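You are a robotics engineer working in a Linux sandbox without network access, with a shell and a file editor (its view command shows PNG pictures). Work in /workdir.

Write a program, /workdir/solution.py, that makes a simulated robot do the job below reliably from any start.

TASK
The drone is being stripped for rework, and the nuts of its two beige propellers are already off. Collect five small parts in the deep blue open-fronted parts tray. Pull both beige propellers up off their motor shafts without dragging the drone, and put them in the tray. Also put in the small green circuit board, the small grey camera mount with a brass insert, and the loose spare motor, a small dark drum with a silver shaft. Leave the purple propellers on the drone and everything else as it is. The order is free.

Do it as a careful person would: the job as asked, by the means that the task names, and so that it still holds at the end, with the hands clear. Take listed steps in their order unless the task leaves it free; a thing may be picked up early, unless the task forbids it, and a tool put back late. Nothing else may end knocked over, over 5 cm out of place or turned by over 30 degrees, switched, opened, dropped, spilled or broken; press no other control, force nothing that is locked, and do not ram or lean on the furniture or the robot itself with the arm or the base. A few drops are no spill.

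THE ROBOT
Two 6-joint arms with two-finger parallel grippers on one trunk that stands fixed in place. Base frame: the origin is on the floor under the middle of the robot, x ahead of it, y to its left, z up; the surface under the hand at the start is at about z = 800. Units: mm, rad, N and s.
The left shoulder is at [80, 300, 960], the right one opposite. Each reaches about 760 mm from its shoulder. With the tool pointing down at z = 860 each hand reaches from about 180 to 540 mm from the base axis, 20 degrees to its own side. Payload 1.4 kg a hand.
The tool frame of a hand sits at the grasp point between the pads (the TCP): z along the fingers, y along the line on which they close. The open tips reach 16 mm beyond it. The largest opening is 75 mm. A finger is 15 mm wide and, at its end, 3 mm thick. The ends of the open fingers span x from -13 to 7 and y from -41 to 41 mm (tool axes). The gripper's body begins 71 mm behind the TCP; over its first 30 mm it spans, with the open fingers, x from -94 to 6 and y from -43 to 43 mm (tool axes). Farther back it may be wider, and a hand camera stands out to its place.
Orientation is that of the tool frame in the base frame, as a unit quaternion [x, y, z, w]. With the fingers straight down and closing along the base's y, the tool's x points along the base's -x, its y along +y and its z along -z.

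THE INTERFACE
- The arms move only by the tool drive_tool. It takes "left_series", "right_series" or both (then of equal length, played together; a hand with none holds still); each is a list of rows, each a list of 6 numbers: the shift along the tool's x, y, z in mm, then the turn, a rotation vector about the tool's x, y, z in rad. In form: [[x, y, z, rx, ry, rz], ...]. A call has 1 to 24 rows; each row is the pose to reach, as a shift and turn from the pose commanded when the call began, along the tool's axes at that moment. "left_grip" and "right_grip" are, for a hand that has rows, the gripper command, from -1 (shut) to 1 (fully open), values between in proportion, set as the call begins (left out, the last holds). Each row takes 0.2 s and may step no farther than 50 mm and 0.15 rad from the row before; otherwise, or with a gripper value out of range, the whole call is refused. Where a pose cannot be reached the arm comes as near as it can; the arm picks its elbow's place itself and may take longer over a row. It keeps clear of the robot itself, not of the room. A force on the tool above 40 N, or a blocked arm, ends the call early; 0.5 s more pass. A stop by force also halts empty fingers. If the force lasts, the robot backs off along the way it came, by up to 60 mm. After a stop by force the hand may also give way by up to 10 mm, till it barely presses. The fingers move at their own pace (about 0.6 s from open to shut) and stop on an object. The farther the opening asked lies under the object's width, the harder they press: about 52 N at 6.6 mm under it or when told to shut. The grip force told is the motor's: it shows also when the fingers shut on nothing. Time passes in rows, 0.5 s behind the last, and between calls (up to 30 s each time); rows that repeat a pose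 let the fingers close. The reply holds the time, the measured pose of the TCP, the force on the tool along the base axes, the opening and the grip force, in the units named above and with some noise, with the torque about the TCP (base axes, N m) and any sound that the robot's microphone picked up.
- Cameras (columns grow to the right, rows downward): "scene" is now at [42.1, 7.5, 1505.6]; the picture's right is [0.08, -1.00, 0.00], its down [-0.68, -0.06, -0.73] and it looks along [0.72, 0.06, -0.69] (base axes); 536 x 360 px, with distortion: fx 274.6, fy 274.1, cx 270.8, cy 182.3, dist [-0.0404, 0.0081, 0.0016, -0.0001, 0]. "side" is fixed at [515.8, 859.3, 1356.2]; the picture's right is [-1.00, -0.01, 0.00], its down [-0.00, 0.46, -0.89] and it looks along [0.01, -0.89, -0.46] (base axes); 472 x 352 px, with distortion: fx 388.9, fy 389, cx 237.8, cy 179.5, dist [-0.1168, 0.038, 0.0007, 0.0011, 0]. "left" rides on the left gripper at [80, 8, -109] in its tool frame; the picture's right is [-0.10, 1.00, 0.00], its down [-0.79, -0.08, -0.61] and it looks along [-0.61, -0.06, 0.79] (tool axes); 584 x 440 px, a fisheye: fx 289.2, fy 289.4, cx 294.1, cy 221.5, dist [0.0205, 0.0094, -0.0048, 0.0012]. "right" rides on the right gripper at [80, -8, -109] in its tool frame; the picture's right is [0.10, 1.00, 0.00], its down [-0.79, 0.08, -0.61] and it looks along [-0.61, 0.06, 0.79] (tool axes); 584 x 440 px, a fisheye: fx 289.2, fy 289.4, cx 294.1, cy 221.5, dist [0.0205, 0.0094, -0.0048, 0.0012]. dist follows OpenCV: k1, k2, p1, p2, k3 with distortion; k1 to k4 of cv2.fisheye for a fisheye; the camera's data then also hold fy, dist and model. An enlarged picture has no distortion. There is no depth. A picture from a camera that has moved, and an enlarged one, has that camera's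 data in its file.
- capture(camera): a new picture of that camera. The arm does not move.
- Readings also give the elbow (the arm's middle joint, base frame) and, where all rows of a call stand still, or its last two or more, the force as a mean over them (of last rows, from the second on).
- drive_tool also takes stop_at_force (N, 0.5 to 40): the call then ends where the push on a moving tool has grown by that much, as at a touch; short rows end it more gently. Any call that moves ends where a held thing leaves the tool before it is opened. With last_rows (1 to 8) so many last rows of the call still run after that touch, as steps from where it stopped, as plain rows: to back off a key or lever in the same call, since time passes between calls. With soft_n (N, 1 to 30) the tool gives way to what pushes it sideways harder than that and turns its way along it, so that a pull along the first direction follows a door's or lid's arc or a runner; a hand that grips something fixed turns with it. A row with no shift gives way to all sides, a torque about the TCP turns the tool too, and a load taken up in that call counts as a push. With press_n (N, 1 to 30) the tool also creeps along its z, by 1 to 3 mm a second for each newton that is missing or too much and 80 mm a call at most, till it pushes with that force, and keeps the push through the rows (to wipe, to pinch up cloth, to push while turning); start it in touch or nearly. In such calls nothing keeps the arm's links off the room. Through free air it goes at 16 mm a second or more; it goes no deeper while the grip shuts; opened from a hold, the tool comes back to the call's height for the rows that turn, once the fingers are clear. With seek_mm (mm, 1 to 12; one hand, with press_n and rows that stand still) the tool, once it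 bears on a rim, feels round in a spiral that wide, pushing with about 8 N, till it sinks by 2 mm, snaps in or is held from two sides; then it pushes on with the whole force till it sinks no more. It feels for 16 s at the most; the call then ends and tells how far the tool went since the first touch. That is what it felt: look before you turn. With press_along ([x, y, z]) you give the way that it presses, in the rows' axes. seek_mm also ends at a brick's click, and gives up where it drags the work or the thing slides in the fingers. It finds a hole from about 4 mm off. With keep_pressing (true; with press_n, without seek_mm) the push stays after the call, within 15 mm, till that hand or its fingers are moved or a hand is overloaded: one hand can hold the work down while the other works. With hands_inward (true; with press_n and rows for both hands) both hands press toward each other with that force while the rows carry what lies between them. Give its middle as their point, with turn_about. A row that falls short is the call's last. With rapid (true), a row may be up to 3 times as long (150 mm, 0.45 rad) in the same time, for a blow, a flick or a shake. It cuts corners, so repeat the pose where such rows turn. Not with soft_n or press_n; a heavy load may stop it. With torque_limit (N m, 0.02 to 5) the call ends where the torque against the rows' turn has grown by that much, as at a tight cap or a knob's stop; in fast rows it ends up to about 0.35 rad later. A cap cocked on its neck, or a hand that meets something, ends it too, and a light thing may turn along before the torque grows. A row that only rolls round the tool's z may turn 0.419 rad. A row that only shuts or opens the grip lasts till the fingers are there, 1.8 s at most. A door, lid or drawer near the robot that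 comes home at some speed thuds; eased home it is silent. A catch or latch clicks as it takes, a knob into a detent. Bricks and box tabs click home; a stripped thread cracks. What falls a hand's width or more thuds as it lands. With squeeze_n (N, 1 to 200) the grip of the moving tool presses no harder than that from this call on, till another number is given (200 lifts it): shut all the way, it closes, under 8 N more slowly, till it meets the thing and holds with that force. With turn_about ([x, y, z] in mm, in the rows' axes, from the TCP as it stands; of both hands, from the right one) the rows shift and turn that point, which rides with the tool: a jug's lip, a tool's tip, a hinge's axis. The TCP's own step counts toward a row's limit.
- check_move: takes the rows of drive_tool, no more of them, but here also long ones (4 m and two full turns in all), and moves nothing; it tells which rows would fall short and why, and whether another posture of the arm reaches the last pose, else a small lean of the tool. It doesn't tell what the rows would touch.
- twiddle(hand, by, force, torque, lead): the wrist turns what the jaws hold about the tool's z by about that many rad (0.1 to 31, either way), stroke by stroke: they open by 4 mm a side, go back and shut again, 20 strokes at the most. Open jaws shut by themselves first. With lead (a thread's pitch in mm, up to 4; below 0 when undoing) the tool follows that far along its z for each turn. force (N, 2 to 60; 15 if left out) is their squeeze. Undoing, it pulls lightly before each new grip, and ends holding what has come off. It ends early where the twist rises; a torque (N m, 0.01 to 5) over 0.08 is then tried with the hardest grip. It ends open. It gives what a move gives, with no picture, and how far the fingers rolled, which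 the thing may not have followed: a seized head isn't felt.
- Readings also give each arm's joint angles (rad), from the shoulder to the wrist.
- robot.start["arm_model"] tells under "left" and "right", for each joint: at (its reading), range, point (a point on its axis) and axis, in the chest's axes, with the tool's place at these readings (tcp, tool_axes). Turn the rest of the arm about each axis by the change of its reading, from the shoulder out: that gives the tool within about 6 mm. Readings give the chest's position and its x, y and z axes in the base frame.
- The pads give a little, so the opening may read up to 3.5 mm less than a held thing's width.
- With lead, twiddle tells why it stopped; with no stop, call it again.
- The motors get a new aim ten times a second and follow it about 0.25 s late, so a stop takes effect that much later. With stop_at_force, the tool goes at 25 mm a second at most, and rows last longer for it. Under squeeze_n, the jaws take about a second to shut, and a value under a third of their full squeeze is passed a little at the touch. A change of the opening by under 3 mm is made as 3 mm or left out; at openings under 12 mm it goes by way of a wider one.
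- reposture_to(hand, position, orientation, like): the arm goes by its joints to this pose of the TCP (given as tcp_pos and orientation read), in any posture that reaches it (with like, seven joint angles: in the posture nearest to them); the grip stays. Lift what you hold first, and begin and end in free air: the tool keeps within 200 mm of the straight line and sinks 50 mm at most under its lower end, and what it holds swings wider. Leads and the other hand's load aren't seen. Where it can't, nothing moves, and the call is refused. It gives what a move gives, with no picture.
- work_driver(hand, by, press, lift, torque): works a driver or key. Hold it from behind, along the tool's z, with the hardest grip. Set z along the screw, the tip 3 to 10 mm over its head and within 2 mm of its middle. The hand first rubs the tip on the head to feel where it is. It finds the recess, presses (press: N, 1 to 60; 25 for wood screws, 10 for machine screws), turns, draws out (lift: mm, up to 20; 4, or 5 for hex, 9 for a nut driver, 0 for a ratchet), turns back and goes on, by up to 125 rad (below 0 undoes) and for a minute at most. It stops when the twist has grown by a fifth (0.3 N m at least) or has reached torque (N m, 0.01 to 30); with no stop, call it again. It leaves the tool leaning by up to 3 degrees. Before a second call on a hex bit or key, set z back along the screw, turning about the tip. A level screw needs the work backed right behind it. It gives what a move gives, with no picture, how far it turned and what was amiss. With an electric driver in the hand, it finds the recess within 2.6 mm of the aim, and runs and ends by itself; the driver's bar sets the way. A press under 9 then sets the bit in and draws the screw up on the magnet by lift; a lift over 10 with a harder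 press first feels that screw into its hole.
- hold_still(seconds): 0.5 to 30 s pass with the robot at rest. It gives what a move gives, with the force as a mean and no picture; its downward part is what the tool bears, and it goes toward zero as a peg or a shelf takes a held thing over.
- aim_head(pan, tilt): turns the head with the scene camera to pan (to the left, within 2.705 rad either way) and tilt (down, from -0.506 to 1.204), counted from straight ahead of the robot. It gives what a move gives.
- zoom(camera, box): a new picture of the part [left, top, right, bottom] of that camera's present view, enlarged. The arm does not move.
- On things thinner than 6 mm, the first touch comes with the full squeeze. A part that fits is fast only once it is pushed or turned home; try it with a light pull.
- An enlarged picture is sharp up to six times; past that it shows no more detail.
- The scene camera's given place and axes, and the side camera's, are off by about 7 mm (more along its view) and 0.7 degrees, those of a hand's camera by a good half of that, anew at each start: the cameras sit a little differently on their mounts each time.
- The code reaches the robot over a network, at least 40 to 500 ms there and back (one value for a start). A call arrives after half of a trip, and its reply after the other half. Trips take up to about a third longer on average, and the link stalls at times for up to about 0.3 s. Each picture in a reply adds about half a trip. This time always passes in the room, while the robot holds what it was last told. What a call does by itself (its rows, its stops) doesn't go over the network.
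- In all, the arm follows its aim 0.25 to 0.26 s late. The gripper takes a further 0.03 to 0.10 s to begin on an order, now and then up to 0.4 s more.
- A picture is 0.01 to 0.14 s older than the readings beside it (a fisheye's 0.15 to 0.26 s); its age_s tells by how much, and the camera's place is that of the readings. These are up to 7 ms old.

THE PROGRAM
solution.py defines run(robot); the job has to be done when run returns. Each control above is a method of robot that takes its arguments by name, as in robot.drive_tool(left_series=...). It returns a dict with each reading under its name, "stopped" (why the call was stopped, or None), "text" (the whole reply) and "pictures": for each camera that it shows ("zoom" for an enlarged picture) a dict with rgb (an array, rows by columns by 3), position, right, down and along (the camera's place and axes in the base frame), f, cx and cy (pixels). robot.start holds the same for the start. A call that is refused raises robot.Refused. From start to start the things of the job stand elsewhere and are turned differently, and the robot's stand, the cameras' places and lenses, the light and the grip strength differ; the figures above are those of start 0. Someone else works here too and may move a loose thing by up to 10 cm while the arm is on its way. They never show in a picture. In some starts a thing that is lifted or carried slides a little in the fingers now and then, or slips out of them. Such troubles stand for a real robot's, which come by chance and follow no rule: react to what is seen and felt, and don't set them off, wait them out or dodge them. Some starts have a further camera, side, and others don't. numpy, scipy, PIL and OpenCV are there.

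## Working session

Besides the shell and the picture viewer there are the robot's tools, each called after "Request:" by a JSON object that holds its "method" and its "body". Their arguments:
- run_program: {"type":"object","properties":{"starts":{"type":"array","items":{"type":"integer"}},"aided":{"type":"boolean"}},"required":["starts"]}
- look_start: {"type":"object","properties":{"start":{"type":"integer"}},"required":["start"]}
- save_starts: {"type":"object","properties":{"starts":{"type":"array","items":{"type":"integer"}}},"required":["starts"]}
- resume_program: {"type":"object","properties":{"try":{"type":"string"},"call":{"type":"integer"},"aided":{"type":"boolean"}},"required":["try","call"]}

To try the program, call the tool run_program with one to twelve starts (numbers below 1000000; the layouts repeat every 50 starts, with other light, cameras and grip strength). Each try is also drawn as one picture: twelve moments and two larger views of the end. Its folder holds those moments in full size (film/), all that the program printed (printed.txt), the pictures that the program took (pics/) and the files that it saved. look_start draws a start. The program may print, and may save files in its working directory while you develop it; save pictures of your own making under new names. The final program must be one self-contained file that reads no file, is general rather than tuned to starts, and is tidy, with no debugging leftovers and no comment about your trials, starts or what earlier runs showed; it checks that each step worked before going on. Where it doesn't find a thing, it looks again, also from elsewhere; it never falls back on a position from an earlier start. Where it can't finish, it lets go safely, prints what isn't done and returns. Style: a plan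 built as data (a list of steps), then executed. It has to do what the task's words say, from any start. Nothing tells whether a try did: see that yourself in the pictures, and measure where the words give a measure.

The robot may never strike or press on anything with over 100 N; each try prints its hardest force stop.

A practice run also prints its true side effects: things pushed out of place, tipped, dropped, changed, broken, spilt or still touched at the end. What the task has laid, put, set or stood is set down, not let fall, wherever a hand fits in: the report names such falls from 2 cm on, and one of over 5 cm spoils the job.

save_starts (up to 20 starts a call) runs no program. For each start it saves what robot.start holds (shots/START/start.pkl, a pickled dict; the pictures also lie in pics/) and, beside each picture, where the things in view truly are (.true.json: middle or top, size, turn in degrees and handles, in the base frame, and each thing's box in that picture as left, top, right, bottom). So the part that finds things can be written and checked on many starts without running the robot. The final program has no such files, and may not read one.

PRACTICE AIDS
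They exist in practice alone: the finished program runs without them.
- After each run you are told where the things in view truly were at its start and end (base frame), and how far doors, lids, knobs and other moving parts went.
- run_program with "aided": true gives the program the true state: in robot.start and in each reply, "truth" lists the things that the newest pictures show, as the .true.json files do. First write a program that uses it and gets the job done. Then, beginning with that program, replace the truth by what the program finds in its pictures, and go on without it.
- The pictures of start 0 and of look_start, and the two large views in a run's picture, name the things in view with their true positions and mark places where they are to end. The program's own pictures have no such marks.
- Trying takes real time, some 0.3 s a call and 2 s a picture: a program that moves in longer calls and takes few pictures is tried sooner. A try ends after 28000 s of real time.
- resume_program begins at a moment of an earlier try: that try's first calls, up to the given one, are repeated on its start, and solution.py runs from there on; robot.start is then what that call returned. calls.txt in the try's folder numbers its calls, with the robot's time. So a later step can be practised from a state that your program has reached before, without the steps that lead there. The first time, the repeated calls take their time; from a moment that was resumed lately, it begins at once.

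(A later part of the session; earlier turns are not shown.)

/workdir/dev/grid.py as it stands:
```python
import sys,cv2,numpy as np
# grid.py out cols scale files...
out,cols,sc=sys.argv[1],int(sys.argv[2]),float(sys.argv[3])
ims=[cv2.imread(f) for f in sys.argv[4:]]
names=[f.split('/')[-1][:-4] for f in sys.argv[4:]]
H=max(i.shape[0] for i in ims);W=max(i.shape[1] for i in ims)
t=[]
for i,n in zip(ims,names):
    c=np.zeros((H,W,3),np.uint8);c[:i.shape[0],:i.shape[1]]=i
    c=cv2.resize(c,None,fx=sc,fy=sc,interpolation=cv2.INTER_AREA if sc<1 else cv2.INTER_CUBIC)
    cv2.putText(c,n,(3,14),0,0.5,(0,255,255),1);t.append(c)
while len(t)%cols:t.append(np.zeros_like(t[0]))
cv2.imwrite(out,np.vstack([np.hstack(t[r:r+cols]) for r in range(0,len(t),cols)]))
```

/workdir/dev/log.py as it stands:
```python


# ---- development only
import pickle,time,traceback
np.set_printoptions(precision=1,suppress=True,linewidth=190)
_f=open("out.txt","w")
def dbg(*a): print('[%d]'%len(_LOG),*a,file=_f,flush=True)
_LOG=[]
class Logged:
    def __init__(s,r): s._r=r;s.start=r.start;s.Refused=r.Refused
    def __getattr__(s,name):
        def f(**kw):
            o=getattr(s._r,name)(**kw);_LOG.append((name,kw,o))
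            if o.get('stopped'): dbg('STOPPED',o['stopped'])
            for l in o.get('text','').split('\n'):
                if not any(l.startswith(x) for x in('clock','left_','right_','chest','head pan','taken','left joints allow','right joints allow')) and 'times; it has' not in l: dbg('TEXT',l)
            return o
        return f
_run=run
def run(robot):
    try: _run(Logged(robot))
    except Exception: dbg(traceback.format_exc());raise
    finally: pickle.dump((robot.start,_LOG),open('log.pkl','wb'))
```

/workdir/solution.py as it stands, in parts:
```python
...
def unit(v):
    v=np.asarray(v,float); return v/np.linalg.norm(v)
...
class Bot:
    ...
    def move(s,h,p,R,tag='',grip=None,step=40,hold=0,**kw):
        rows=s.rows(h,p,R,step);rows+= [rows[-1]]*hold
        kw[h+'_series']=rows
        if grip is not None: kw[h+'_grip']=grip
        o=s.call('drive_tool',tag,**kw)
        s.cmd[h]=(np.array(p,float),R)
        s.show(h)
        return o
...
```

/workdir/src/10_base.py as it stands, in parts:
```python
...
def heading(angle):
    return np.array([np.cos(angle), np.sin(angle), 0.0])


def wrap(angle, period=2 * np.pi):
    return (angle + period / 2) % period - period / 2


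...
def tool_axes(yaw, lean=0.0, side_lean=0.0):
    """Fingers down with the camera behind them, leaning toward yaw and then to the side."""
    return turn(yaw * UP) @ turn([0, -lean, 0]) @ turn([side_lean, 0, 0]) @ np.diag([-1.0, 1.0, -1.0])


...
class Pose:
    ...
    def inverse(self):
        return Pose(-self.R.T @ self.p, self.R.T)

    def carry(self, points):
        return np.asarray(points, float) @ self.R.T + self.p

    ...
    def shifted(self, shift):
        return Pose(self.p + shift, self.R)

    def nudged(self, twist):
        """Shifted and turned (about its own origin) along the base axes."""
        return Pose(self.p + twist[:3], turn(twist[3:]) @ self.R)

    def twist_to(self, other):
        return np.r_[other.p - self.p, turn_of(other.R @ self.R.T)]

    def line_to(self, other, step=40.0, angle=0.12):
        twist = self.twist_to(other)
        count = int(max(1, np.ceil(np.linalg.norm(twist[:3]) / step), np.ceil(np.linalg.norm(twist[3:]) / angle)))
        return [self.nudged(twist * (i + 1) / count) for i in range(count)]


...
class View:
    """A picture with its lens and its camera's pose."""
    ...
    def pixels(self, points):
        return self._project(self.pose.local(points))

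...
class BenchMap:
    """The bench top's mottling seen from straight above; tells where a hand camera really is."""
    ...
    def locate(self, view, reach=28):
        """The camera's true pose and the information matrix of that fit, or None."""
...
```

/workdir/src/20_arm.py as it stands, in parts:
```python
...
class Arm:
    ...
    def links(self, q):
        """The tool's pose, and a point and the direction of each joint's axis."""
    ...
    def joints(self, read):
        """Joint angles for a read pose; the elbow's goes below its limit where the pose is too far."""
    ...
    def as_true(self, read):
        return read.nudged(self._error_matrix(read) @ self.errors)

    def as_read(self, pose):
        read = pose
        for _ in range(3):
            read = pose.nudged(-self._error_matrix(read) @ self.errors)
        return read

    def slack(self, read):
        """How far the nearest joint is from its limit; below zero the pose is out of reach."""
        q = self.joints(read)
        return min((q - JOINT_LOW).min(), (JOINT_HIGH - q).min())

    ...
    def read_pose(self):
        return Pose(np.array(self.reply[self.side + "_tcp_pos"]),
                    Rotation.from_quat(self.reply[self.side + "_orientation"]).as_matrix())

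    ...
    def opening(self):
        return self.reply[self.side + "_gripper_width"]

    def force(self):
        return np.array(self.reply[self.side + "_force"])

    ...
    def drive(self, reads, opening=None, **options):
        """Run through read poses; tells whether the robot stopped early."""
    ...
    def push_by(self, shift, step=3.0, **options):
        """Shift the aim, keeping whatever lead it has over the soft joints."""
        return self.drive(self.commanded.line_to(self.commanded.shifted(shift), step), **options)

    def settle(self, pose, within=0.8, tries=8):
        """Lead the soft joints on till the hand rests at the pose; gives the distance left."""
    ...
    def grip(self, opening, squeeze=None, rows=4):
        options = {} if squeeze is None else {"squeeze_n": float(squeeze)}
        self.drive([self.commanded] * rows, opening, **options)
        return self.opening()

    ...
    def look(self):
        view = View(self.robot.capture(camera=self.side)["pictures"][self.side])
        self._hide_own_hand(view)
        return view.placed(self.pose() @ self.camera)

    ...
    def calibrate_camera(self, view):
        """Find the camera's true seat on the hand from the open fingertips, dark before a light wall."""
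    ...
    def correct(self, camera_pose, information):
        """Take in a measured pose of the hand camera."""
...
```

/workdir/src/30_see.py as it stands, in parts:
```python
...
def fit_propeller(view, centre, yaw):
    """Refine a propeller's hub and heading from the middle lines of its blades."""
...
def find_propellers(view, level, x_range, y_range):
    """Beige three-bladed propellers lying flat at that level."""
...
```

```bash
cd /workdir; cat > src/40_room.py <<'E'
# ---------------------------------------------------------------- keeping clear of things

def hand_shape(opening, sign):
    """Balls (x, y, z, radius) in the tool's frame: the fingers' ends, and the rest of the hand."""
    sections = ((16, -5, 2), (8, -13, 3.5), (0, -20, 5), (-12, -31, 7.5),
                (-28, -45, 14), (-42, -62, 20), (-55, -97, 28), (-71, -97, 32))
    fingers = np.array([(x, side * (opening / 2 + out), z, 0.0) for z, back, thick in sections for side in (-1, 1)
                        for x in np.linspace(back, 7, 3 if z > -20 else 6) for out in (0, thick)])
    body = [(x, y, z, 0) for z in (-75, -95) for x in np.linspace(-97, 7, 5) for y in (-45, -15, 15, 45)]
    body += [(-85, y, -102, 12) for y in (-10, 10)] + [(-44, 0, z, 30) for z in (-115, -145)]
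    body += [(x, 0.1 * sign * x, -122, 9) for x in range(-6, 80, 12)] + [(85, 8 * sign, -117, 19)]
    ends = fingers[:, 2] > -20
    return fingers[ends], np.vstack([fingers[~ends], body])


def carried(pose, balls):
    return np.c_[pose.carry(balls[:, :3]), balls[:, 3]]


def arm_shape(arm, read):
    """Balls round the wrist and the forearm, in the base frame."""
    _, points, axes = arm.links(arm.joints(read))
    forearm = [np.r_[points[2] + (points[3] - points[2]) * t, 42] for t in np.linspace(0.2, 1, 5)]
    return np.array(forearm + [np.r_[points[4] - axes[4] * out, 45] for out in (0, 65)])


class Room:
    """Upright boxes that the arms keep clear of."""

    def __init__(self, boxes):
        self.boxes = np.array(boxes, float)

    @staticmethod
    def box(frame, x_range, y_range, top):
        middle = frame.pose.carry([np.mean(x_range), np.mean(y_range), 0])
        return [middle[0], middle[1], frame.yaw, np.ptp(x_range) / 2, np.ptp(y_range) / 2, top]

    def clearance(self, balls):
        x, y, yaw, half_x, half_y, top = self.boxes.T[:, :, None]
        dx, dy = balls[:, 0] - x, balls[:, 1] - y
        out = np.array([abs(dx * np.cos(yaw) + dy * np.sin(yaw)) - half_x,
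                        abs(dy * np.cos(yaw) - dx * np.sin(yaw)) - half_y, balls[:, 2] - top])
        return (np.linalg.norm(np.maximum(out, 0), axis=0) + np.minimum(out.max(0), 0) - balls[:, 3]).min()


def arm_clearance(arm, read, room, opening, load=None, touching=False):
    """Room round the whole arm. When touching, the fingers' ends and the load may be on the bench."""
    pose = arm.as_true(read)
    ends, rest = hand_shape(opening, arm.sign)
    low = carried(pose, ends if load is None else np.vstack([ends, load]))
    high = np.vstack([carried(pose, rest), arm_shape(arm, read)])
    above = high if touching else np.vstack([low, high])
    return min(room.clearance(np.vstack([low, high])), (above[:, 2] - above[:, 3]).min() - BENCH)


def reachable(arm, pose, most=rad(30)):
    """The read pose for this pose, leaned outward as little as brings it within reach; or None."""
    axis = np.cross(unit((pose.p - arm.root) * [1, 1, 0]), UP)
    read = arm.as_read(pose)
    for lean in np.arange(0, most + 1e-6, rad(1.5)):
        leaned = read.nudged(np.r_[0, 0, 0, axis * lean])
        if arm.slack(leaned) > 0:
            return leaned
    return None


def free_way(arm, goal, room, opening, load=None):
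    """Read poses from here to the goal, arched over whatever is in the way; or None."""
    start, end = np.clip(arm.joints(arm.commanded), JOINT_LOW, JOINT_HIGH), arm.joints(goal)
    at_ends = [arm_clearance(arm, read, room, opening, load) for read in (arm.commanded, goal)]
    t = np.linspace(0, 1, 41)
    wanted = np.minimum(25, np.minimum(at_ends[0] - 4 + 80 * t, at_ends[1] - 4 + 80 * (1 - t)))
    for arch, wait in itertools.product((0, 0.1, 0.2, 0.32, 0.45, 0.6), (0, 0.2)):
        progress = np.clip((t - wait) / (1 - 2 * wait), 0, 1)
        path = start + (end - start) * progress[:, None]
        path[:, 1] -= arch * np.minimum(1, 5 * np.minimum(t, 1 - t))
        reads = [arm.links(q)[0] for q in path]
        if all(arm_clearance(arm, read, room, opening, load) >= least for read, least in zip(reads[1:], wanted[1:])):
            return thinned(arm.commanded, reads)
    return None


def thinned(start, reads, step=36.0, angle=0.12):
    """Rows that follow a finely sampled path, each as long as a row may well be."""
    fine = [pose for a, b in zip([start] + reads, reads) for pose in a.line_to(b, step / 5, angle / 5)]
    rows = [start]
    for pose, following in zip(fine, fine[1:]):
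        twist = rows[-1].twist_to(following)
        if np.linalg.norm(twist[:3]) > step or np.linalg.norm(twist[3:]) > angle:
            rows.append(pose)
    return rows[1:] + [fine[-1]]


E
cat > dev/ex5.py <<'E'
MODE='%MODE%'
def zoom_at(robot,cam,view,P,size):
    u=view.pixels(np.array(P,float));hw=size/2*view.focal[0]/np.linalg.norm(P-view.pose.p);hh=hw*view.height/view.width
    return View(robot.zoom(camera=cam,box=[float(u[0]-hw),float(u[1]-hh),float(u[0]+hw),float(u[1]+hh)])['pictures']['zoom'])
def park(arm):
    az=0.7 if arm.side=='left' else 0.0
    return arm.links([az,-0.1,1.55,0.6,0,0])[0]
def run(robot):
    A={h:Arm(robot,h) for h in('left','right')};far=Room([[0,0,0,1,1,0]])
    for a in A.values():
        a.move(a.pose().shifted([0,0,60]))
        a.drive(thinned(a.commanded,[a.links(a.joints(a.commanded)+np.array([0,-.15,0,-.15,0,0])*t)[0] for t in np.linspace(0,1,5)]))
        a.drive(free_way(a,park(a),far,75));a.grip(75,rows=2)
        dbg(a.side,a.pose().p,a.calibrate_camera(a.look()),a.camera.p)
    robot.aim_head(pan=0.1,tilt=0.95);sc=View(robot.capture(camera='scene')['pictures']['scene']);M=BenchMap()
    for P in ([450,-200,800],[450,400,800],[450,100,800]): M.add(zoom_at(robot,'scene',sc,np.array(P),500))
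    z=zoom_at(robot,'scene',sc,np.array([700,-80,842]),520)
    props=find_propellers(z,MOUNTED_LEVEL,(520,850),(-350,250))[:2];props.sort(key=lambda t:t.p[1])
    def fix(a):
        f=M.locate(a.look(),reach=40)
        if f: p0=a.pose();a.correct(*f);dbg('fix',p0.twist_to(a.pose())*[1,1,1,57,57,57])
        else: dbg('nofix')
    def truth(a):
        return [(t['centre'],t['yaw'],t['tilt']) for t in a.reply.get('truth',[]) if t['name'] in('propeller','racing drone')]
    for a,prop in ((A['right'],props[0]),(A['left'],props[1])):
        z=zoom_at(robot,'scene',sc,prop.p,200);prop.p,prop.yaw=fit_propeller(z,prop.p,prop.yaw)
        d=prop.p-a.root;az=np.arctan2(d[1],d[0])
        bl=az+np.pi+wrap(prop.yaw-az-np.pi,2*np.pi/3);dbg(prop,'az',np.degrees([az,bl]))
        G,w0=grasp(a,prop,az,bl)
        dbg('slack',a.slack(a.as_read(G)),a.joints(a.as_read(G)))
        a.drive(free_way(a,reachable(a,Pose(a.root*[1,1,0]+heading(az)*400+[0,0,1010],tool_axes(az,.3))),far,75));a.grip(w0);fix(a)
        H=G.shifted(-G.R[:,2]*40+UP*25)
        a.drive(free_way(a,reachable(a,H.shifted(UP*60)),far,w0));a.drive(thinned(a.commanded,[reachable(a,H)]));a.grip(w0,rows=2);fix(a)
        H=G.shifted(-G.R[:,2]*22)
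        a.move(H,10);dbg('settle',a.settle(H));fix(a);dbg('settle',a.settle(H))
        a.move(G,4);dbg('settle',a.settle(G,.6),a.force(),truth(a))
        def shots():
            hv=View(robot.capture(camera=a.side)['pictures'][a.side])
            zoom_at(robot,a.side,hv,hv.pose.carry((a.camera.inverse()).carry([0,0,10])),110)
            sv=View(robot.start['pictures']['side']);zoom_at(robot,'side',sv,prop.p,220)
        shots()
        a.grip(0,squeeze=SQ,rows=8);dbg('closed',a.opening(),a.reply[a.side+'_grasp_force'],a.pose().p-G.p,a.force(),truth(a))
        shots()
        P0=a.pose()
        for k in range(1,13):
            T=a.as_read(P0.shifted(UP*3*k));aim=a.commanded.nudged(np.clip(a.read_pose().twist_to(T),-4,4))
            a.drive([aim]);dbg('lift',k,a.pose().p-P0.p,a.force(),a.opening(),truth(a))
        shots()
        a.drive(thinned(a.commanded,[reachable(a,G.shifted(UP*70-heading(az)*60))]));dbg('up',a.opening(),truth(a))
E
cat > dev/g_edge.py <<'E'
SQ=12
def grasp(a,prop,az,bl):
    for lean in rad(np.arange(20,80,2)):
        z=tool_axes(az,lean)[:,2];y=unit(np.cross(z,heading(bl)));y*=np.sign(y@heading(az+np.pi/2))
        R=np.array([np.cross(y,z),y,z]).T
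        G=Pose(prop.p+heading(bl)*26-R@[3,0,9],R)
        if a.slack(a.as_read(G))>.08: break
    dbg('lean',np.degrees(lean),'y',y*100)
    return G,32
E
cat > dev/build.sh <<'E'
#!/bin/bash
cd /workdir; cat src/[1-4]*.py "$@" dev/log.py > solution.py; python3 -c "import ast;ast.parse(open('solution.py').read())"
E
chmod +x dev/build.sh; dev/build.sh dev/ex5.py dev/g_edge.py
```

```text
(no output)
```

Request:
{"method": "run_program", "body": {"starts": [0], "aided": true}}

```text
start 0: the program ran to its end; ended at 148 s after 116 calls; force stops 0; side effects: none; picture: runs/007_start0/film.png
truly, at the start (base frame, mm): propeller middle [716.0, 68.0, 842.0], turned -90.0 degrees; parts bin middle [478.0, 302.0, 862.0], turned 167.0 degrees; propeller middle [696.0, -124.0, 842.0], turned -90.0 degrees; spare motor middle [594.0, 6.0, 802.0], turned -168.0 degrees; circuit board middle [473.0, -12.0, 801.0], turned -137.0 degrees; printed camera mount middle [415.0, -11.0, 807.0], turned 52.0 degrees; brass insert middle [415.0, -11.0, 817.0], slid to 0.0 (shut 0.0, open 5.0); front left motor middle [698.0, -111.0, 831.0], turned to 0.0 degrees (shut 0.0, open 360.0); circuit board middle [650.0, 390.0, 806.0], turned -82.0 degrees; spare motor's bell middle [594.0, 6.0, 811.0], turned to -0.0 degrees (shut 0.0, open 360.0); battery pack middle [660.0, 550.0, 824.0], turned -90.0 degrees; solder reel middle [745.0, 270.0, 843.0], turned to -0.0 degrees (shut 0.0, open 360.0); solder dispenser middle [736.0, 270.0, 829.0], turned -90.0 degrees
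truly, at the end (base frame, mm): propeller middle [712.0, 64.0, 843.0], turned -124.0 degrees; parts bin middle [478.0, 302.0, 862.0], turned 167.0 degrees; propeller middle [682.0, -109.0, 842.0], turned -166.0 degrees; spare motor middle [594.0, 6.0, 802.0], turned -168.0 degrees; circuit board middle [473.0, -12.0, 801.0], turned -137.0 degrees; printed camera mount middle [415.0, -11.0, 807.0], turned 52.0 degrees; front right motor middle [702.0, 74.0, 831.0], turned to -3.2 degrees (shut 0.0, open 360.0); front left motor middle [696.0, -107.0, 831.0], turned to -75.9 degrees (shut 0.0, open 360.0); spare motor's bell middle [594.0, 6.0, 811.0], turned to -0.0 degrees (shut 0.0, open 360.0); racing drone middle [767.0, -19.0, 853.0], turned 116.0 degrees; front battery strap middle [790.0, -20.0, 865.0], turned to -0.1 degrees (shut -12.0, open 35.0); solder reel middle [745.0, 270.0, 843.0], turned to -0.0 degrees (shut 0.0, open 360.0); propeller nut middle [838.0, 69.0, 848.0], turned -90.0 degrees; propeller middle [847.0, 77.0, 842.0], turned -90.0 degrees; solder dispenser middle [736.0, 270.0, 829.0], turned -90.0 degrees; rear battery strap middle [815.0, -14.0, 865.0], turned to 0.1 degrees (shut -12.0, open 35.0)
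truly, parts that move: brass insert slides from 0 (shut) to 5 (open) mm: 0 at the start, 0 to 0 on the way, 0 at the end; front left motor turns from 0 (shut) to 360 (open) degrees: 0 at the start, -77.4 to 0 on the way, -75.9 at the end; spare motor's bell turns from 0 (shut) to 360 (open) degrees: -0 at the start, -0 to -0 on the way, -0 at the end; solder reel turns from 0 (shut) to 360 (open) degrees: -0 at the start, -0 to -0 on the way, -0 at the end; front right motor turns from 0 (shut) to 360 (open) degrees: 0 at the start, -6.6 to 0 on the way, -3.2 at the end; front battery strap turns from -12 (shut) to 35 (open) degrees: -0 at the start, -0.2 to -0 on the way, -0.1 at the end; rear battery strap turns from -12 (shut) to 35 (open) degrees: 0 at the start, 0 to 0.2 on the way, 0.1 at the end; rear left motor turns from 0 (shut) to 360 (open) degrees: 0 at the start, 0 to 0 on the way, -0 at the end
```

```bash
cd /workdir; R=$(ls -d runs/* | tail -1); sed 's/\.0\b//g' $R/out.txt | cut -c1-210; python3 dev/grid.py view/g.png 6 0.55 $(ls $R/pics/*zoom.png | tail -14 | sed '1d;8d')
```

```text
[5] left [ 383.9  571.4 1152.6] False [  80.6    7.1 -109.3]
[10] right [ 483.4 -300.8 1159.3] False [  80.4   -7.8 -109.3]
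[17] Thing(kind='propeller', p=array([ 701.9, -112.9,  842. ]), yaw=np.float64(0.5773753749223965), score=np.float32(0.75177765)) az [ 16.3 153.1]
[17] lean 38 y [39.9 78.6 47.1]
[17] slack 0.1435237341327668 [ 0.3  1.2  0.6  0.7 -0.   0.8]
[20] fix [-2.8 -3.2  3.5 -1.3 -2.  -0.6]
[24] fix [-3.1  4.8 -2.8  0.6  0.4  1. ]
[33] settle 0.8510637838965137
[34] fix [ 0.7 -1.  -1.   0.1  0.1 -0. ]
[42] settle 1.4381797650614383
[44] TEXT right hand out of reach, approached as far as the arm can: row 1 (row 1: the arm is stretched; short by 4 mm and 0.017 rad)
[44] settle 8.0035130069246 [-2.  -0.8  1.5] [([716, 68, 842], -90, 0), ([696, -124, 842], -90, 0), ([768, -22, 853], 117, 0), ([827, -105, 842], -90, 0)]
[48] closed 0 6.2 [-2.6 -1.2  5. ] [0.3 0.4 0.9] [([716, 68, 842], -90, 0), ([684, -112, 842], -167, 0), ([769, -22, 853], 117, 0), ([827, -105, 842], -90, 0)]
[52] lift 1 [-0.   0.2  0.4] [ 0.8 -0.6  0.2] 0 [([716, 68, 842], -90, 0), ([684, -112, 842], -167, 0), ([769, -22, 853], 117, 0), ([827, -105, 842], -90, 0)]
[53] lift 2 [-2.8 -0.4 -5.5] [ 2.6  0.2 -2.4] 0 [([716, 68, 842], -90, 0), ([684, -112, 842], -167, 0), ([769, -22, 853], 117, 0), ([827, -105, 842], -90, 0)]
[54] lift 3 [ 2.1 -0.7  5.3] [-3.  -0.2  0.5] 0 [([716, 68, 842], -90, 0), ([684, -112, 842], -166, 0), ([769, -22, 853], 117, 0), ([827, -105, 842], -90, 0)]
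[55] TEXT right hand out of reach, approached as far as the arm can: row 1 (row 1: the arm is stretched; short by 3 mm and 0.017 rad)
[55] lift 4 [1.1 0.7 5. ] [ 1.8  0.4 -1.3] 0 [([716, 68, 842], -90, 0), ([684, -112, 842], -166, 0), ([769, -22, 853], 117, 0), ([827, -105, 842], -90, 0)]
[56] lift 5 [-3.  -0.8  3.7] [-3.5 -1.1  0.3] 0 [([716, 68, 842], -90, 0), ([684, -112, 842], -166, 0), ([769, -22, 853], 117, 0), ([827, -105, 842], -90, 0)]
[57] TEXT right hand out of reach, approached as far as the arm can: row 1 (row 1: the arm is stretched; short by 6 mm and 0 rad)
[57] lift 6 [-1.7 -0.3  7.2] [-1.8 -0.6  0.3] 0 [([716, 68, 842], -90, 0), ([684, -112, 842], -166, 0), ([769, -22, 853], 117, 0), ([827, -105, 842], -90, 0)]
[58] lift 7 [-4.3 -0.3  3.5] [ 1.8  0.5 -1.3] 0 [([716, 68, 842], -90, 0), ([684, -112, 842], -166, 0), ([769, -22, 853], 117, 0), ([827, -105, 842], -90, 0)]
[59] TEXT right hand out of reach, approached as far as the arm can: row 1 (row 1: the arm is stretched; short by 8 mm and 0.017 rad)
[59] lift 8 [-4.2 -1.   2.8] [ 1.9  0.1 -1.8] 0 [([716, 68, 842], -90, 0), ([684, -112, 842], -166, 0), ([769, -22, 853], 117, 0), ([827, -105, 842], -90, 0)]
[60] lift 9 [-2.3 -0.5  4.1] [-0.3 -0.2 -1.2] 0 [([716, 68, 842], -90, 0), ([684, -112, 842], -166, 0), ([769, -22, 853], 117, 0), ([827, -105, 842], -90, 0)]
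[61] TEXT right hand out of reach, approached as far as the arm can: row 1 (row 1: the arm is stretched; short by 5 mm and 0 rad)
[61] lift 10 [ 1.   0.4 13.4] [-1.9 -0.6 -0.6] 0 [([716, 68, 842], -90, 0), ([684, -112, 842], -166, 0), ([769, -22, 853], 117, 0), ([827, -105, 842], -90, 0)]
[62] lift 11 [-3.1 -0.4  8. ] [ 2.   0.3 -1.8] 0 [([716, 68, 842], -90, 0), ([684, -112, 842], -166, 0), ([769, -22, 853], 117, 0), ([827, -105, 842], -90, 0)]
[63] TEXT right hand out of reach, approached as far as the arm can: row 1 (row 1: the arm is stretched; short by 4 mm and 0 rad)
[63] lift 12 [-4.4 -0.9  4.1] [ 2.3  0.5 -2.5] 0 [([716, 68, 842], -90, 0), ([684, -112, 842], -166, 0), ([769, -22, 853], 117, 0), ([827, -105, 842], -90, 0)]
[67] up 0 [([716, 68, 842], -90, 0), ([684, -112, 842], -166, 0), ([769, -22, 853], 117, 0), ([827, -105, 842], -90, 0)]
[68] Thing(kind='propeller', p=array([707.3,  69.4, 842. ]), yaw=np.float64(0.07057832778701663), score=np.float32(0.68894863)) az [-19.6 124. ]
[68] lean 44 y [71.9 48.6 49.7]
[68] slack 0.2576869478326534 [-0.4  1.2  0.7  0.5 -0.   0.8]
[71] fix [-2.9  1.8  5.2 -0.5 -0.4  0. ]
[75] fix [-0.5  4.6 -4.2  0.1  0.3 -0.1]
[81] settle 0.5629017977866493
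[82] fix [2.  0.6 0.3 1.3 1.1 0.5]
[84] settle 0.7097683939661663
[93] settle 2.0486866024902093 [-1.8  1.4 -1.7] [([716, 68, 842], -90, 0), ([684, -112, 842], -166, 0), ([769, -22, 853], 117, 0), ([847, 74, 842], -90, 0)]
[97] TEXT heard: pop
[97] closed 3.8 13.7 [ 0.4 -0.5  8.7] [-7.3  2.3 -1.6] [([716, 66, 842], -91, 11), ([685, -114, 843], -165, 0), ([769, -23, 853], 117, 0), ([847, 74, 842], -90, 0)]
[101] lift 1 [-0.2 -0.1  0.8] [-8.7  3.8 -0.9] 3.8 [([716, 66, 843], -91, 11), ([685, -114, 844], -165, 1), ([769, -23, 854], 117, 1), ([847, 74, 842], -90, 1)]
[102] lift 2 [-0.7  0.1  3.6] [-8.2  3.5 -1.2] 3.8 [([715, 66, 845], -91, 12), ([686, -114, 846], -165, 2), ([769, -23, 855], 117, 2), ([847, 74, 842], -89, 2)]
[103] lift 3 [-1.2  0.2  0. ] [-4.9  1.7 -2.3] 3.8 [([715, 66, 842], -91, 10), ([685, -114, 842], -165, 0), ([768, -23, 853], 117, 0), ([846, 74, 842], -89, 0)]
[104] lift 4 [-0.4  0.1  4.8] [-3.6  1.  -2.6] 3.5 [([715, 66, 846], -91, 12), ([686, -114, 847], -165, 2), ([769, -23, 855], 117, 2), ([847, 74, 842], -89, 2)]
[105] lift 5 [ 0.2 -1.1 11.3] [ 9.9 -3.  -1.1] 3.5 [([716, 66, 851], -91, 13), ([687, -115, 853], -165, 4), ([771, -23, 859], 117, 4), ([847, 74, 843], -89, 4)]
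[106] lift 6 [-0.1 -0.1 11.4] [-6.8  2.8 -2. ] 3.5 [([716, 66, 851], -91, 13), ([687, -115, 853], -165, 4), ([770, -23, 859], 117, 4), ([847, 74, 843], -89, 4)]
[107] lift 7 [ 0.  -0.  11.8] [ 3.4 -1.4 -1.9] 3.5 [([716, 66, 851], -91, 13), ([687, -115, 853], -165, 4), ([770, -23, 859], 117, 4), ([847, 74, 843], -89, 4)]
[108] lift 8 [-0.4  0.2 12.2] [-3.9  2.1 -4. ] 3.5 [([715, 66, 851], -91, 13), ([687, -114, 854], -165, 4), ([770, -23, 859], 117, 4), ([846, 75, 843], -89, 4)]
[109] lift 9 [-0.5  0.3 13.9] [-9.3  2.9 -4.7] 3.5 [([715, 66, 853], -91, 13), ([687, -115, 855], -165, 4), ([770, -23, 860], 118, 4), ([846, 75, 843], -89, 4)]
[110] lift 10 [-0.3 -0.1 20.5] [13.3 -5.8 -1.7] 3.2 [([715, 66, 858], -91, 15), ([688, -114, 860], -164, 6), ([771, -22, 862], 118, 6), ([846, 76, 843], -89, 6)]
[111] lift 11 [-0.5  0.3 24.6] [-11.2   3.5  -3.6] 3.2 [([715, 66, 862], -91, 16), ([688, -114, 864], -164, 7), ([770, -22, 864], 118, 7), ([845, 76, 843], -88, 7)]
[112] STOPPED stopped in row 1 (left hand): the held thing left the tool; the commanded pose is now the measured one
[112] TEXT stopped in row 1 (left hand): the held thing left the tool; the commanded pose is now the measured one
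[112] lift 12 [ 4.6 -2.3 41.1] [-0.9  0.  -0.6] 0 [([712, 64, 843], -124, 0), ([682, -109, 842], -166, 0), ([767, -19, 853], 116, 0), ([847, 77, 842], -90, 0)]
[116] up 0 [([712, 64, 843], -124, 0), ([682, -109, 842], -166, 0), ([767, -19, 853], 116, 0), ([847, 77, 842], -90, 0)]
```

View /workdir/view/g.png

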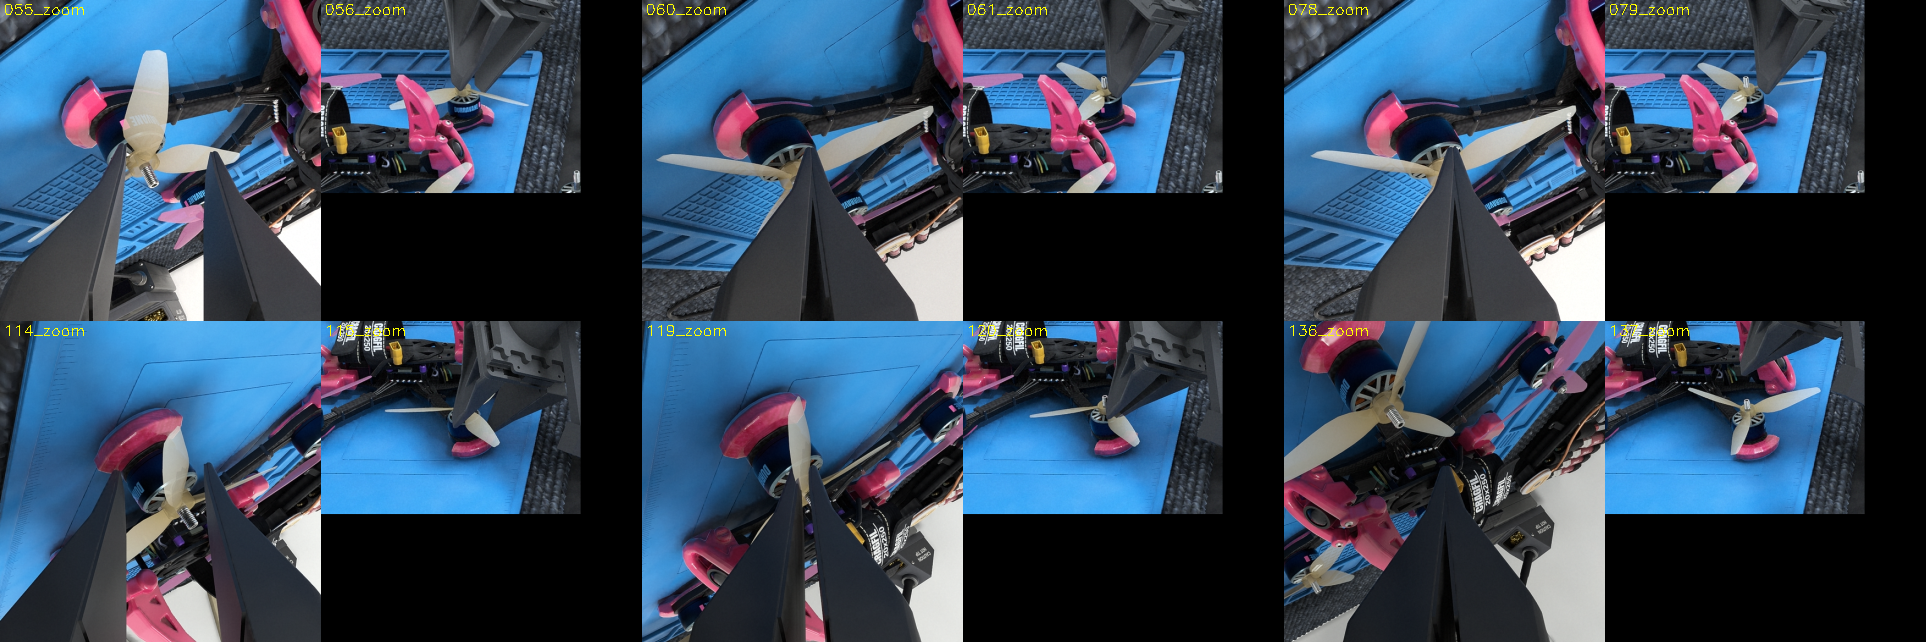

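```bash
cd /workdir; cat > dev/ex6.py <<'E'
def park(arm):
    az=0.7 if arm.side=='left' else 0.0
    return arm.links([az,-0.1,1.55,0.6,0,0])[0]
def run(robot):
    A={h:Arm(robot,h) for h in('left','right')};far=Room([[0,0,0,1,1,0]])
    a=A['right'];a.move(a.pose().shifted([0,0,60]))
    def rep(tag):
        q=a.joints(a.commanded);m=a.joints(a.read_pose())
        dbg('%-8s'%tag,'t%.1f'%a.reply['clock'],'cmd',a.commanded.p-G.p,'meas',a.read_pose().p-G.p,'qcmd',(1000*(q-q0))[:4].round().astype(int),'lag',(1000*(m-q))[:5].round().astype(int),'F',a.force())
    G=Pose(a.root*[1,1,0]+heading(.2)*620+[0,0,930],tool_axes(.2,rad(45)));q0=a.joints(G);dbg(q0)
    a.drive(free_way(a,G,far,75));rep('arrive')
    for k in range(3): a.drive([a.commanded]);rep('same')
    a.reply=robot.hold_still(seconds=3);rep('hold')
    for k in range(8): a.push_by(-2*UP);rep('down2')
    for k in range(10): a.push_by(2*UP);rep('up2')
    a.push_by(-20*UP,1);rep('down20')
    a.push_by(20*UP,1);rep('up20')
    a.push_by(-20*UP,5);rep('down20f')
    for k in range(6): a.push_by(np.array([0,1.5,0]));rep('y1.5')
    for k in range(6): a.push_by(np.array([0,-1.5,0]));rep('y-1.5')
E
dev/build.sh dev/ex6.py; cat > dev/t11.py <<'E'
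import pickle,sys
S,L=pickle.load(open('runs/007_start0/log.pkl','rb'))
import cv2,numpy as np
cv2.imwrite('view/g.png',np.hstack([L[4][2]['pictures']['left']['rgb'],L[9][2]['pictures']['right']['rgb']])[:,:,::-1])
E
python3 dev/t11.py
```

```text
(no output)
```

Request:
{"method": "run_program", "body": {"starts": [0]}}

```text
start 0: the program ran to its end; ended at 57 s after 39 calls; force stops 0; side effects: none; picture: runs/008_start0/film.png
truly, at the start (base frame, mm): propeller middle [716.0, 68.0, 842.0], turned -90.0 degrees; parts bin middle [478.0, 302.0, 862.0], turned 167.0 degrees; propeller middle [696.0, -124.0, 842.0], turned -90.0 degrees; spare motor middle [594.0, 6.0, 802.0], turned -168.0 degrees; circuit board middle [473.0, -12.0, 801.0], turned -137.0 degrees; printed camera mount middle [415.0, -11.0, 807.0], turned 52.0 degrees; brass insert middle [415.0, -11.0, 817.0], slid to 0.0 (shut 0.0, open 5.0); front left motor middle [698.0, -111.0, 831.0], turned to 0.0 degrees (shut 0.0, open 360.0); circuit board middle [650.0, 390.0, 806.0], turned -82.0 degrees; spare motor's bell middle [594.0, 6.0, 811.0], turned to -0.0 degrees (shut 0.0, open 360.0); battery pack middle [660.0, 550.0, 824.0], turned -90.0 degrees; solder reel middle [745.0, 270.0, 843.0], turned to -0.0 degrees (shut 0.0, open 360.0); solder dispenser middle [736.0, 270.0, 829.0], turned -90.0 degrees
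truly, at the end (base frame, mm): propeller middle [716.0, 68.0, 842.0], turned -90.0 degrees; parts bin middle [478.0, 302.0, 862.0], turned 167.0 degrees; propeller middle [696.0, -124.0, 842.0], turned -90.0 degrees; spare motor middle [594.0, 6.0, 802.0], turned -168.0 degrees; circuit board middle [473.0, -12.0, 801.0], turned -137.0 degrees; printed camera mount middle [415.0, -11.0, 807.0], turned 52.0 degrees; front left motor middle [698.0, -111.0, 831.0], turned to 0.0 degrees (shut 0.0, open 360.0); propeller middle [827.0, -105.0, 842.0], turned -90.0 degrees; rear left motor middle [834.0, -114.0, 831.0], turned to 0.0 degrees (shut 0.0, open 360.0); front battery strap middle [791.0, -23.0, 865.0], turned to -0.0 degrees (shut -12.0, open 35.0); racing drone middle [768.0, -22.0, 853.0], turned 117.0 degrees; spare motor's bell middle [594.0, 6.0, 811.0], turned to -0.0 degrees (shut 0.0, open 360.0); rear battery strap middle [817.0, -17.0, 865.0], turned to 0.0 degrees (shut -12.0, open 35.0); silicone work mat middle [798.0, -25.0, 808.0], turned -90.0 degrees; front right motor middle [703.0, 70.0, 831.0], turned to 0.0 degrees (shut 0.0, open 360.0); propeller middle [847.0, 74.0, 842.0], turned -90.0 degrees
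truly, parts that move: brass insert slides from 0 (shut) to 5 (open) mm: 0 at the start, 0 to 0 on the way, 0 at the end; front left motor turns from 0 (shut) to 360 (open) degrees: 0 at the start, 0 to 0 on the way, 0 at the end; spare motor's bell turns from 0 (shut) to 360 (open) degrees: -0 at the start, -0 to -0 on the way, -0 at the end; solder reel turns from 0 (shut) to 360 (open) degrees: -0 at the start, -0 to -0 on the way, -0 at the end; rear left motor turns from 0 (shut) to 360 (open) degrees: 0 at the start, 0 to 0 on the way, 0 at the end; front battery strap turns from -12 (shut) to 35 (open) degrees: -0 at the start, -0 to -0 on the way, -0 at the end; rear battery strap turns from -12 (shut) to 35 (open) degrees: 0 at the start, 0 to 0 on the way, 0 at the end; front right motor turns from 0 (shut) to 360 (open) degrees: 0 at the start, 0 to 0 on the way, 0 at the end
```

```bash
cd /workdir; R=$(ls -d runs/* | tail -1); sed 's/  */ /g' $R/out.txt | cut -c1-210
```

```text
[1] [ 0.2 0.9 0.9 0.6 -0. -0. ]
[2] arrive t4.0 cmd [ 0. 0. -0.] meas [-3.2 -4.2 4.2] qcmd [0 0 0 0] lag [ -8 -14 5 17 -8] F [-12.3 -3.2 -2.5]
[3] same t5.1 cmd [ 0. 0. -0.] meas [-2.3 -2.9 4.4] qcmd [0 0 0 0] lag [ -6 -7 -10 24 -7] F [-8.3 -2.3 -1.1]
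[4] same t6.2 cmd [ 0. 0. -0.] meas [-2.3 -2.9 4.4] qcmd [0 0 0 0] lag [ -6 -7 -10 24 -7] F [-7.3 -1.6 -1.4]
[5] same t7.3 cmd [ 0. 0. -0.] meas [-2.2 -2.8 4.5] qcmd [0 0 0 0] lag [ -6 -6 -11 25 -7] F [-7.5 -1.8 -1. ]
[6] hold t11.2 cmd [ 0. 0. -0.] meas [-2.1 -2.7 4.6] qcmd [0 0 0 0] lag [-5 -9 -5 19 -7] F [-6.8 -1.2 -1.4]
[7] down2 t12.4 cmd [ 0. 0. -2.] meas [-0.4 -2.1 5.7] qcmd [ 0 0 9 -8] lag [ -5 -7 -16 20 -5] F [5.9 0.6 2.3]
[8] down2 t13.5 cmd [ 0. 0. -4.] meas [ 0.8 -2.1 6.1] qcmd [ 0 -1 17 -17] lag [ -6 -8 -21 19 -7] F [1.9 0.5 1.2]
[9] down2 t14.6 cmd [ 0. 0. -6.] meas [ 0.2 -1.7 1.8] qcmd [ 0 -1 26 -25] lag [ -4 -7 -15 16 -4] F [ 1.3 -0.4 1.8]
[10] down2 t15.7 cmd [ 0. 0. -8.] meas [ 0.2 -1.8 0.7] qcmd [ 0 -1 34 -33] lag [ -4 -7 -18 20 -4] F [1.3 0. 1.6]
[11] down2 t16.9 cmd [ 0. 0. -10.] meas [ 0.2 -2.1 -1.2] qcmd [ 0 -1 42 -41] lag [ -5 -8 -17 20 -5] F [ 0.7 -0.2 2. ]
[12] down2 t18.0 cmd [ 0. 0. -12.] meas [-0.1 -1.8 -5.6] qcmd [ 0 -1 50 -49] lag [ -4 -7 -12 15 -5] F [-3.5 -2. 0.4]
[13] down2 t19.2 cmd [ 0. 0. -14.] meas [ 0.3 -1.9 -5.7] qcmd [ 0 -1 57 -56] lag [ -5 -10 -10 13 -7] F [ 2.2 -0.3 1.7]
[14] down2 t20.3 cmd [ 0. 0. -16.] meas [ 0.6 -1.7 -6.2] qcmd [ 0 -1 65 -64] lag [ -5 -11 -14 16 -7] F [1.6 0.4 1.9]
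[15] up2 t21.5 cmd [ 0. 0. -14.] meas [ 0.4 -1.6 -6.1] qcmd [ 0 -1 57 -56] lag [ -4 -11 -5 7 -7] F [ 1. -0.8 2.3]
[16] up2 t22.6 cmd [ 0. 0. -12.] meas [ 0.5 -1.6 -6.2] qcmd [ 0 -1 50 -49] lag [-5 -8 -4 5 -8] F [-0.9 0.4 -0.1]
[17] up2 t23.7 cmd [ 0. 0. -10.] meas [ 0.2 -1.6 -6.4] qcmd [ 0 -1 42 -41] lag [-5 -8 3 -1 -8] F [-3.5 -1.7 -0.7]
[18] up2 t24.9 cmd [ 0. 0. -8.] meas [ 0.2 -1.4 -4.3] qcmd [ 0 -1 34 -33] lag [ -4 -10 8 -5 -7] F [ 0.9 0.1 -0.3]
[19] up2 t26.0 cmd [ 0. 0. -6.] meas [-0.3 -1.8 -4.1] qcmd [ 0 -1 26 -25] lag [-4 -5 3 1 -5] F [-14.1 -2.7 -3.2]
[20] up2 t27.1 cmd [ 0. 0. -4.] meas [ 0.4 -1.7 -1.6] qcmd [ 0 -1 17 -17] lag [-5 -7 6 -5 -8] F [-6.5 -0.5 -2. ]
[21] up2 t28.2 cmd [ 0. 0. -2.] meas [ 0.4 -1.3 1.4] qcmd [ 0 0 9 -8] lag [-4 -6 1 0 -8] F [-6.8 -1.9 -0.8]
[22] up2 t29.3 cmd [ 0. 0. -0.] meas [ 0.1 -1.4 3.2] qcmd [0 0 0 0] lag [-4 -5 -3 4 -8] F [ 0.3 0.2 -0.8]
[23] up2 t30.5 cmd [0. 0. 2.] meas [ 0.1 -1.3 4.7] qcmd [ 0 1 -9 8] lag [-4 -4 -1 2 -8] F [-6.9 -1.2 -1.9]
[24] up2 t31.7 cmd [0. 0. 4.] meas [ 0.5 -1.3 7.3] qcmd [ 0 1 -18 17] lag [-4 -5 -1 0 -8] F [-6.5 -2.3 -2.2]
[25] down20 t36.7 cmd [ 0. 0. -16.] meas [ -0.3 -1.2 -10.2] qcmd [ 0 -1 65 -64] lag [-4 -8 -8 12 -7] F [3.2 0.6 1.4]
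[26] up20 t41.6 cmd [0. 0. 4.] meas [-0.1 -0.7 5.2] qcmd [ 0 1 -18 17] lag [-3 -3 2 0 -6] F [-6. -1.5 -1.6]
[27] down20f t43.3 cmd [ 0. 0. -16.] meas [ 0.7 -0.8 -7.5] qcmd [ 0 -1 65 -64] lag [ -3 -7 -17 17 -6] F [2.7 1.1 3.5]
[28] y1.5 t44.5 cmd [ 0. 1.5 -16. ] meas [ 0.1 -0.3 -8.2] qcmd [ 3 1 62 -63] lag [ -5 -6 -18 21 -8] F [ 1.1 -0.4 1.1]
[29] y1.5 t45.6 cmd [ 0. 3. -16.] meas [-0.2 1. -8.7] qcmd [ 6 3 58 -61] lag [ -5 -8 -13 18 -8] F [-0.3 0.2 1. ]
[30] y1.5 t46.8 cmd [ 0. 4.5 -16. ] meas [ -0.4 1.9 -10.3] qcmd [ 8 5 55 -59] lag [ -6 -8 -8 15 -10] F [-6.9 -2. -0.2]
[31] y1.5 t47.9 cmd [ 0. 6. -16.] meas [ -0.6 3.4 -10.3] qcmd [ 11 7 51 -58] lag [-6 -9 -6 14 -8] F [-7. -1.8 -0.9]
[32] y1.5 t49.0 cmd [ 0. 7.5 -16. ] meas [-1.2 5.6 -9.8] qcmd [ 14 9 48 -56] lag [ -5 -12 -3 13 -9] F [-0.8 0.2 -0.1]
[33] y1.5 t50.2 cmd [ 0. 9. -16.] meas [ -1.5 7. -10.3] qcmd [ 16 11 44 -55] lag [ -5 -14 3 10 -9] F [-5.7 -1.5 -1. ]
[34] y-1.5 t51.3 cmd [ 0. 7.5 -16. ] meas [ -1.1 6. -10.4] qcmd [ 14 9 48 -56] lag [ -3 -10 -3 12 -6] F [-4.4 -0.8 0.6]
[35] y-1.5 t52.4 cmd [ 0. 6. -16.] meas [ -1.1 5.8 -10.1] qcmd [ 11 7 51 -58] lag [-1 -9 -7 15 -5] F [-2.4 -1.2 0.6]
[36] y-1.5 t53.5 cmd [ 0. 4.5 -16. ] meas [ -1.1 5.2 -10.6] qcmd [ 8 5 55 -59] lag [ 1 -8 -7 14 -3] F [-1.3 -0.5 0.7]
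[37] y-1.5 t54.7 cmd [ 0. 3. -16.] meas [ -0.6 4.3 -10.2] qcmd [ 6 3 58 -61] lag [ 2 -6 -10 14 -2] F [6.1 1.2 0.7]
[38] y-1.5 t55.8 cmd [ 0. 1.5 -16. ] meas [ -0.3 3.3 -10.8] qcmd [ 3 1 62 -63] lag [ 2 -1 -18 18 -1] F [2.6 0.8 0.7]
[39] y-1.5 t56.9 cmd [ 0. 0. -16.] meas [ -0.5 2.6 -10.7] qcmd [ 0 -1 65 -64] lag [ 4 -2 -17 18 0] F [4.2 1.6 2.1]
```

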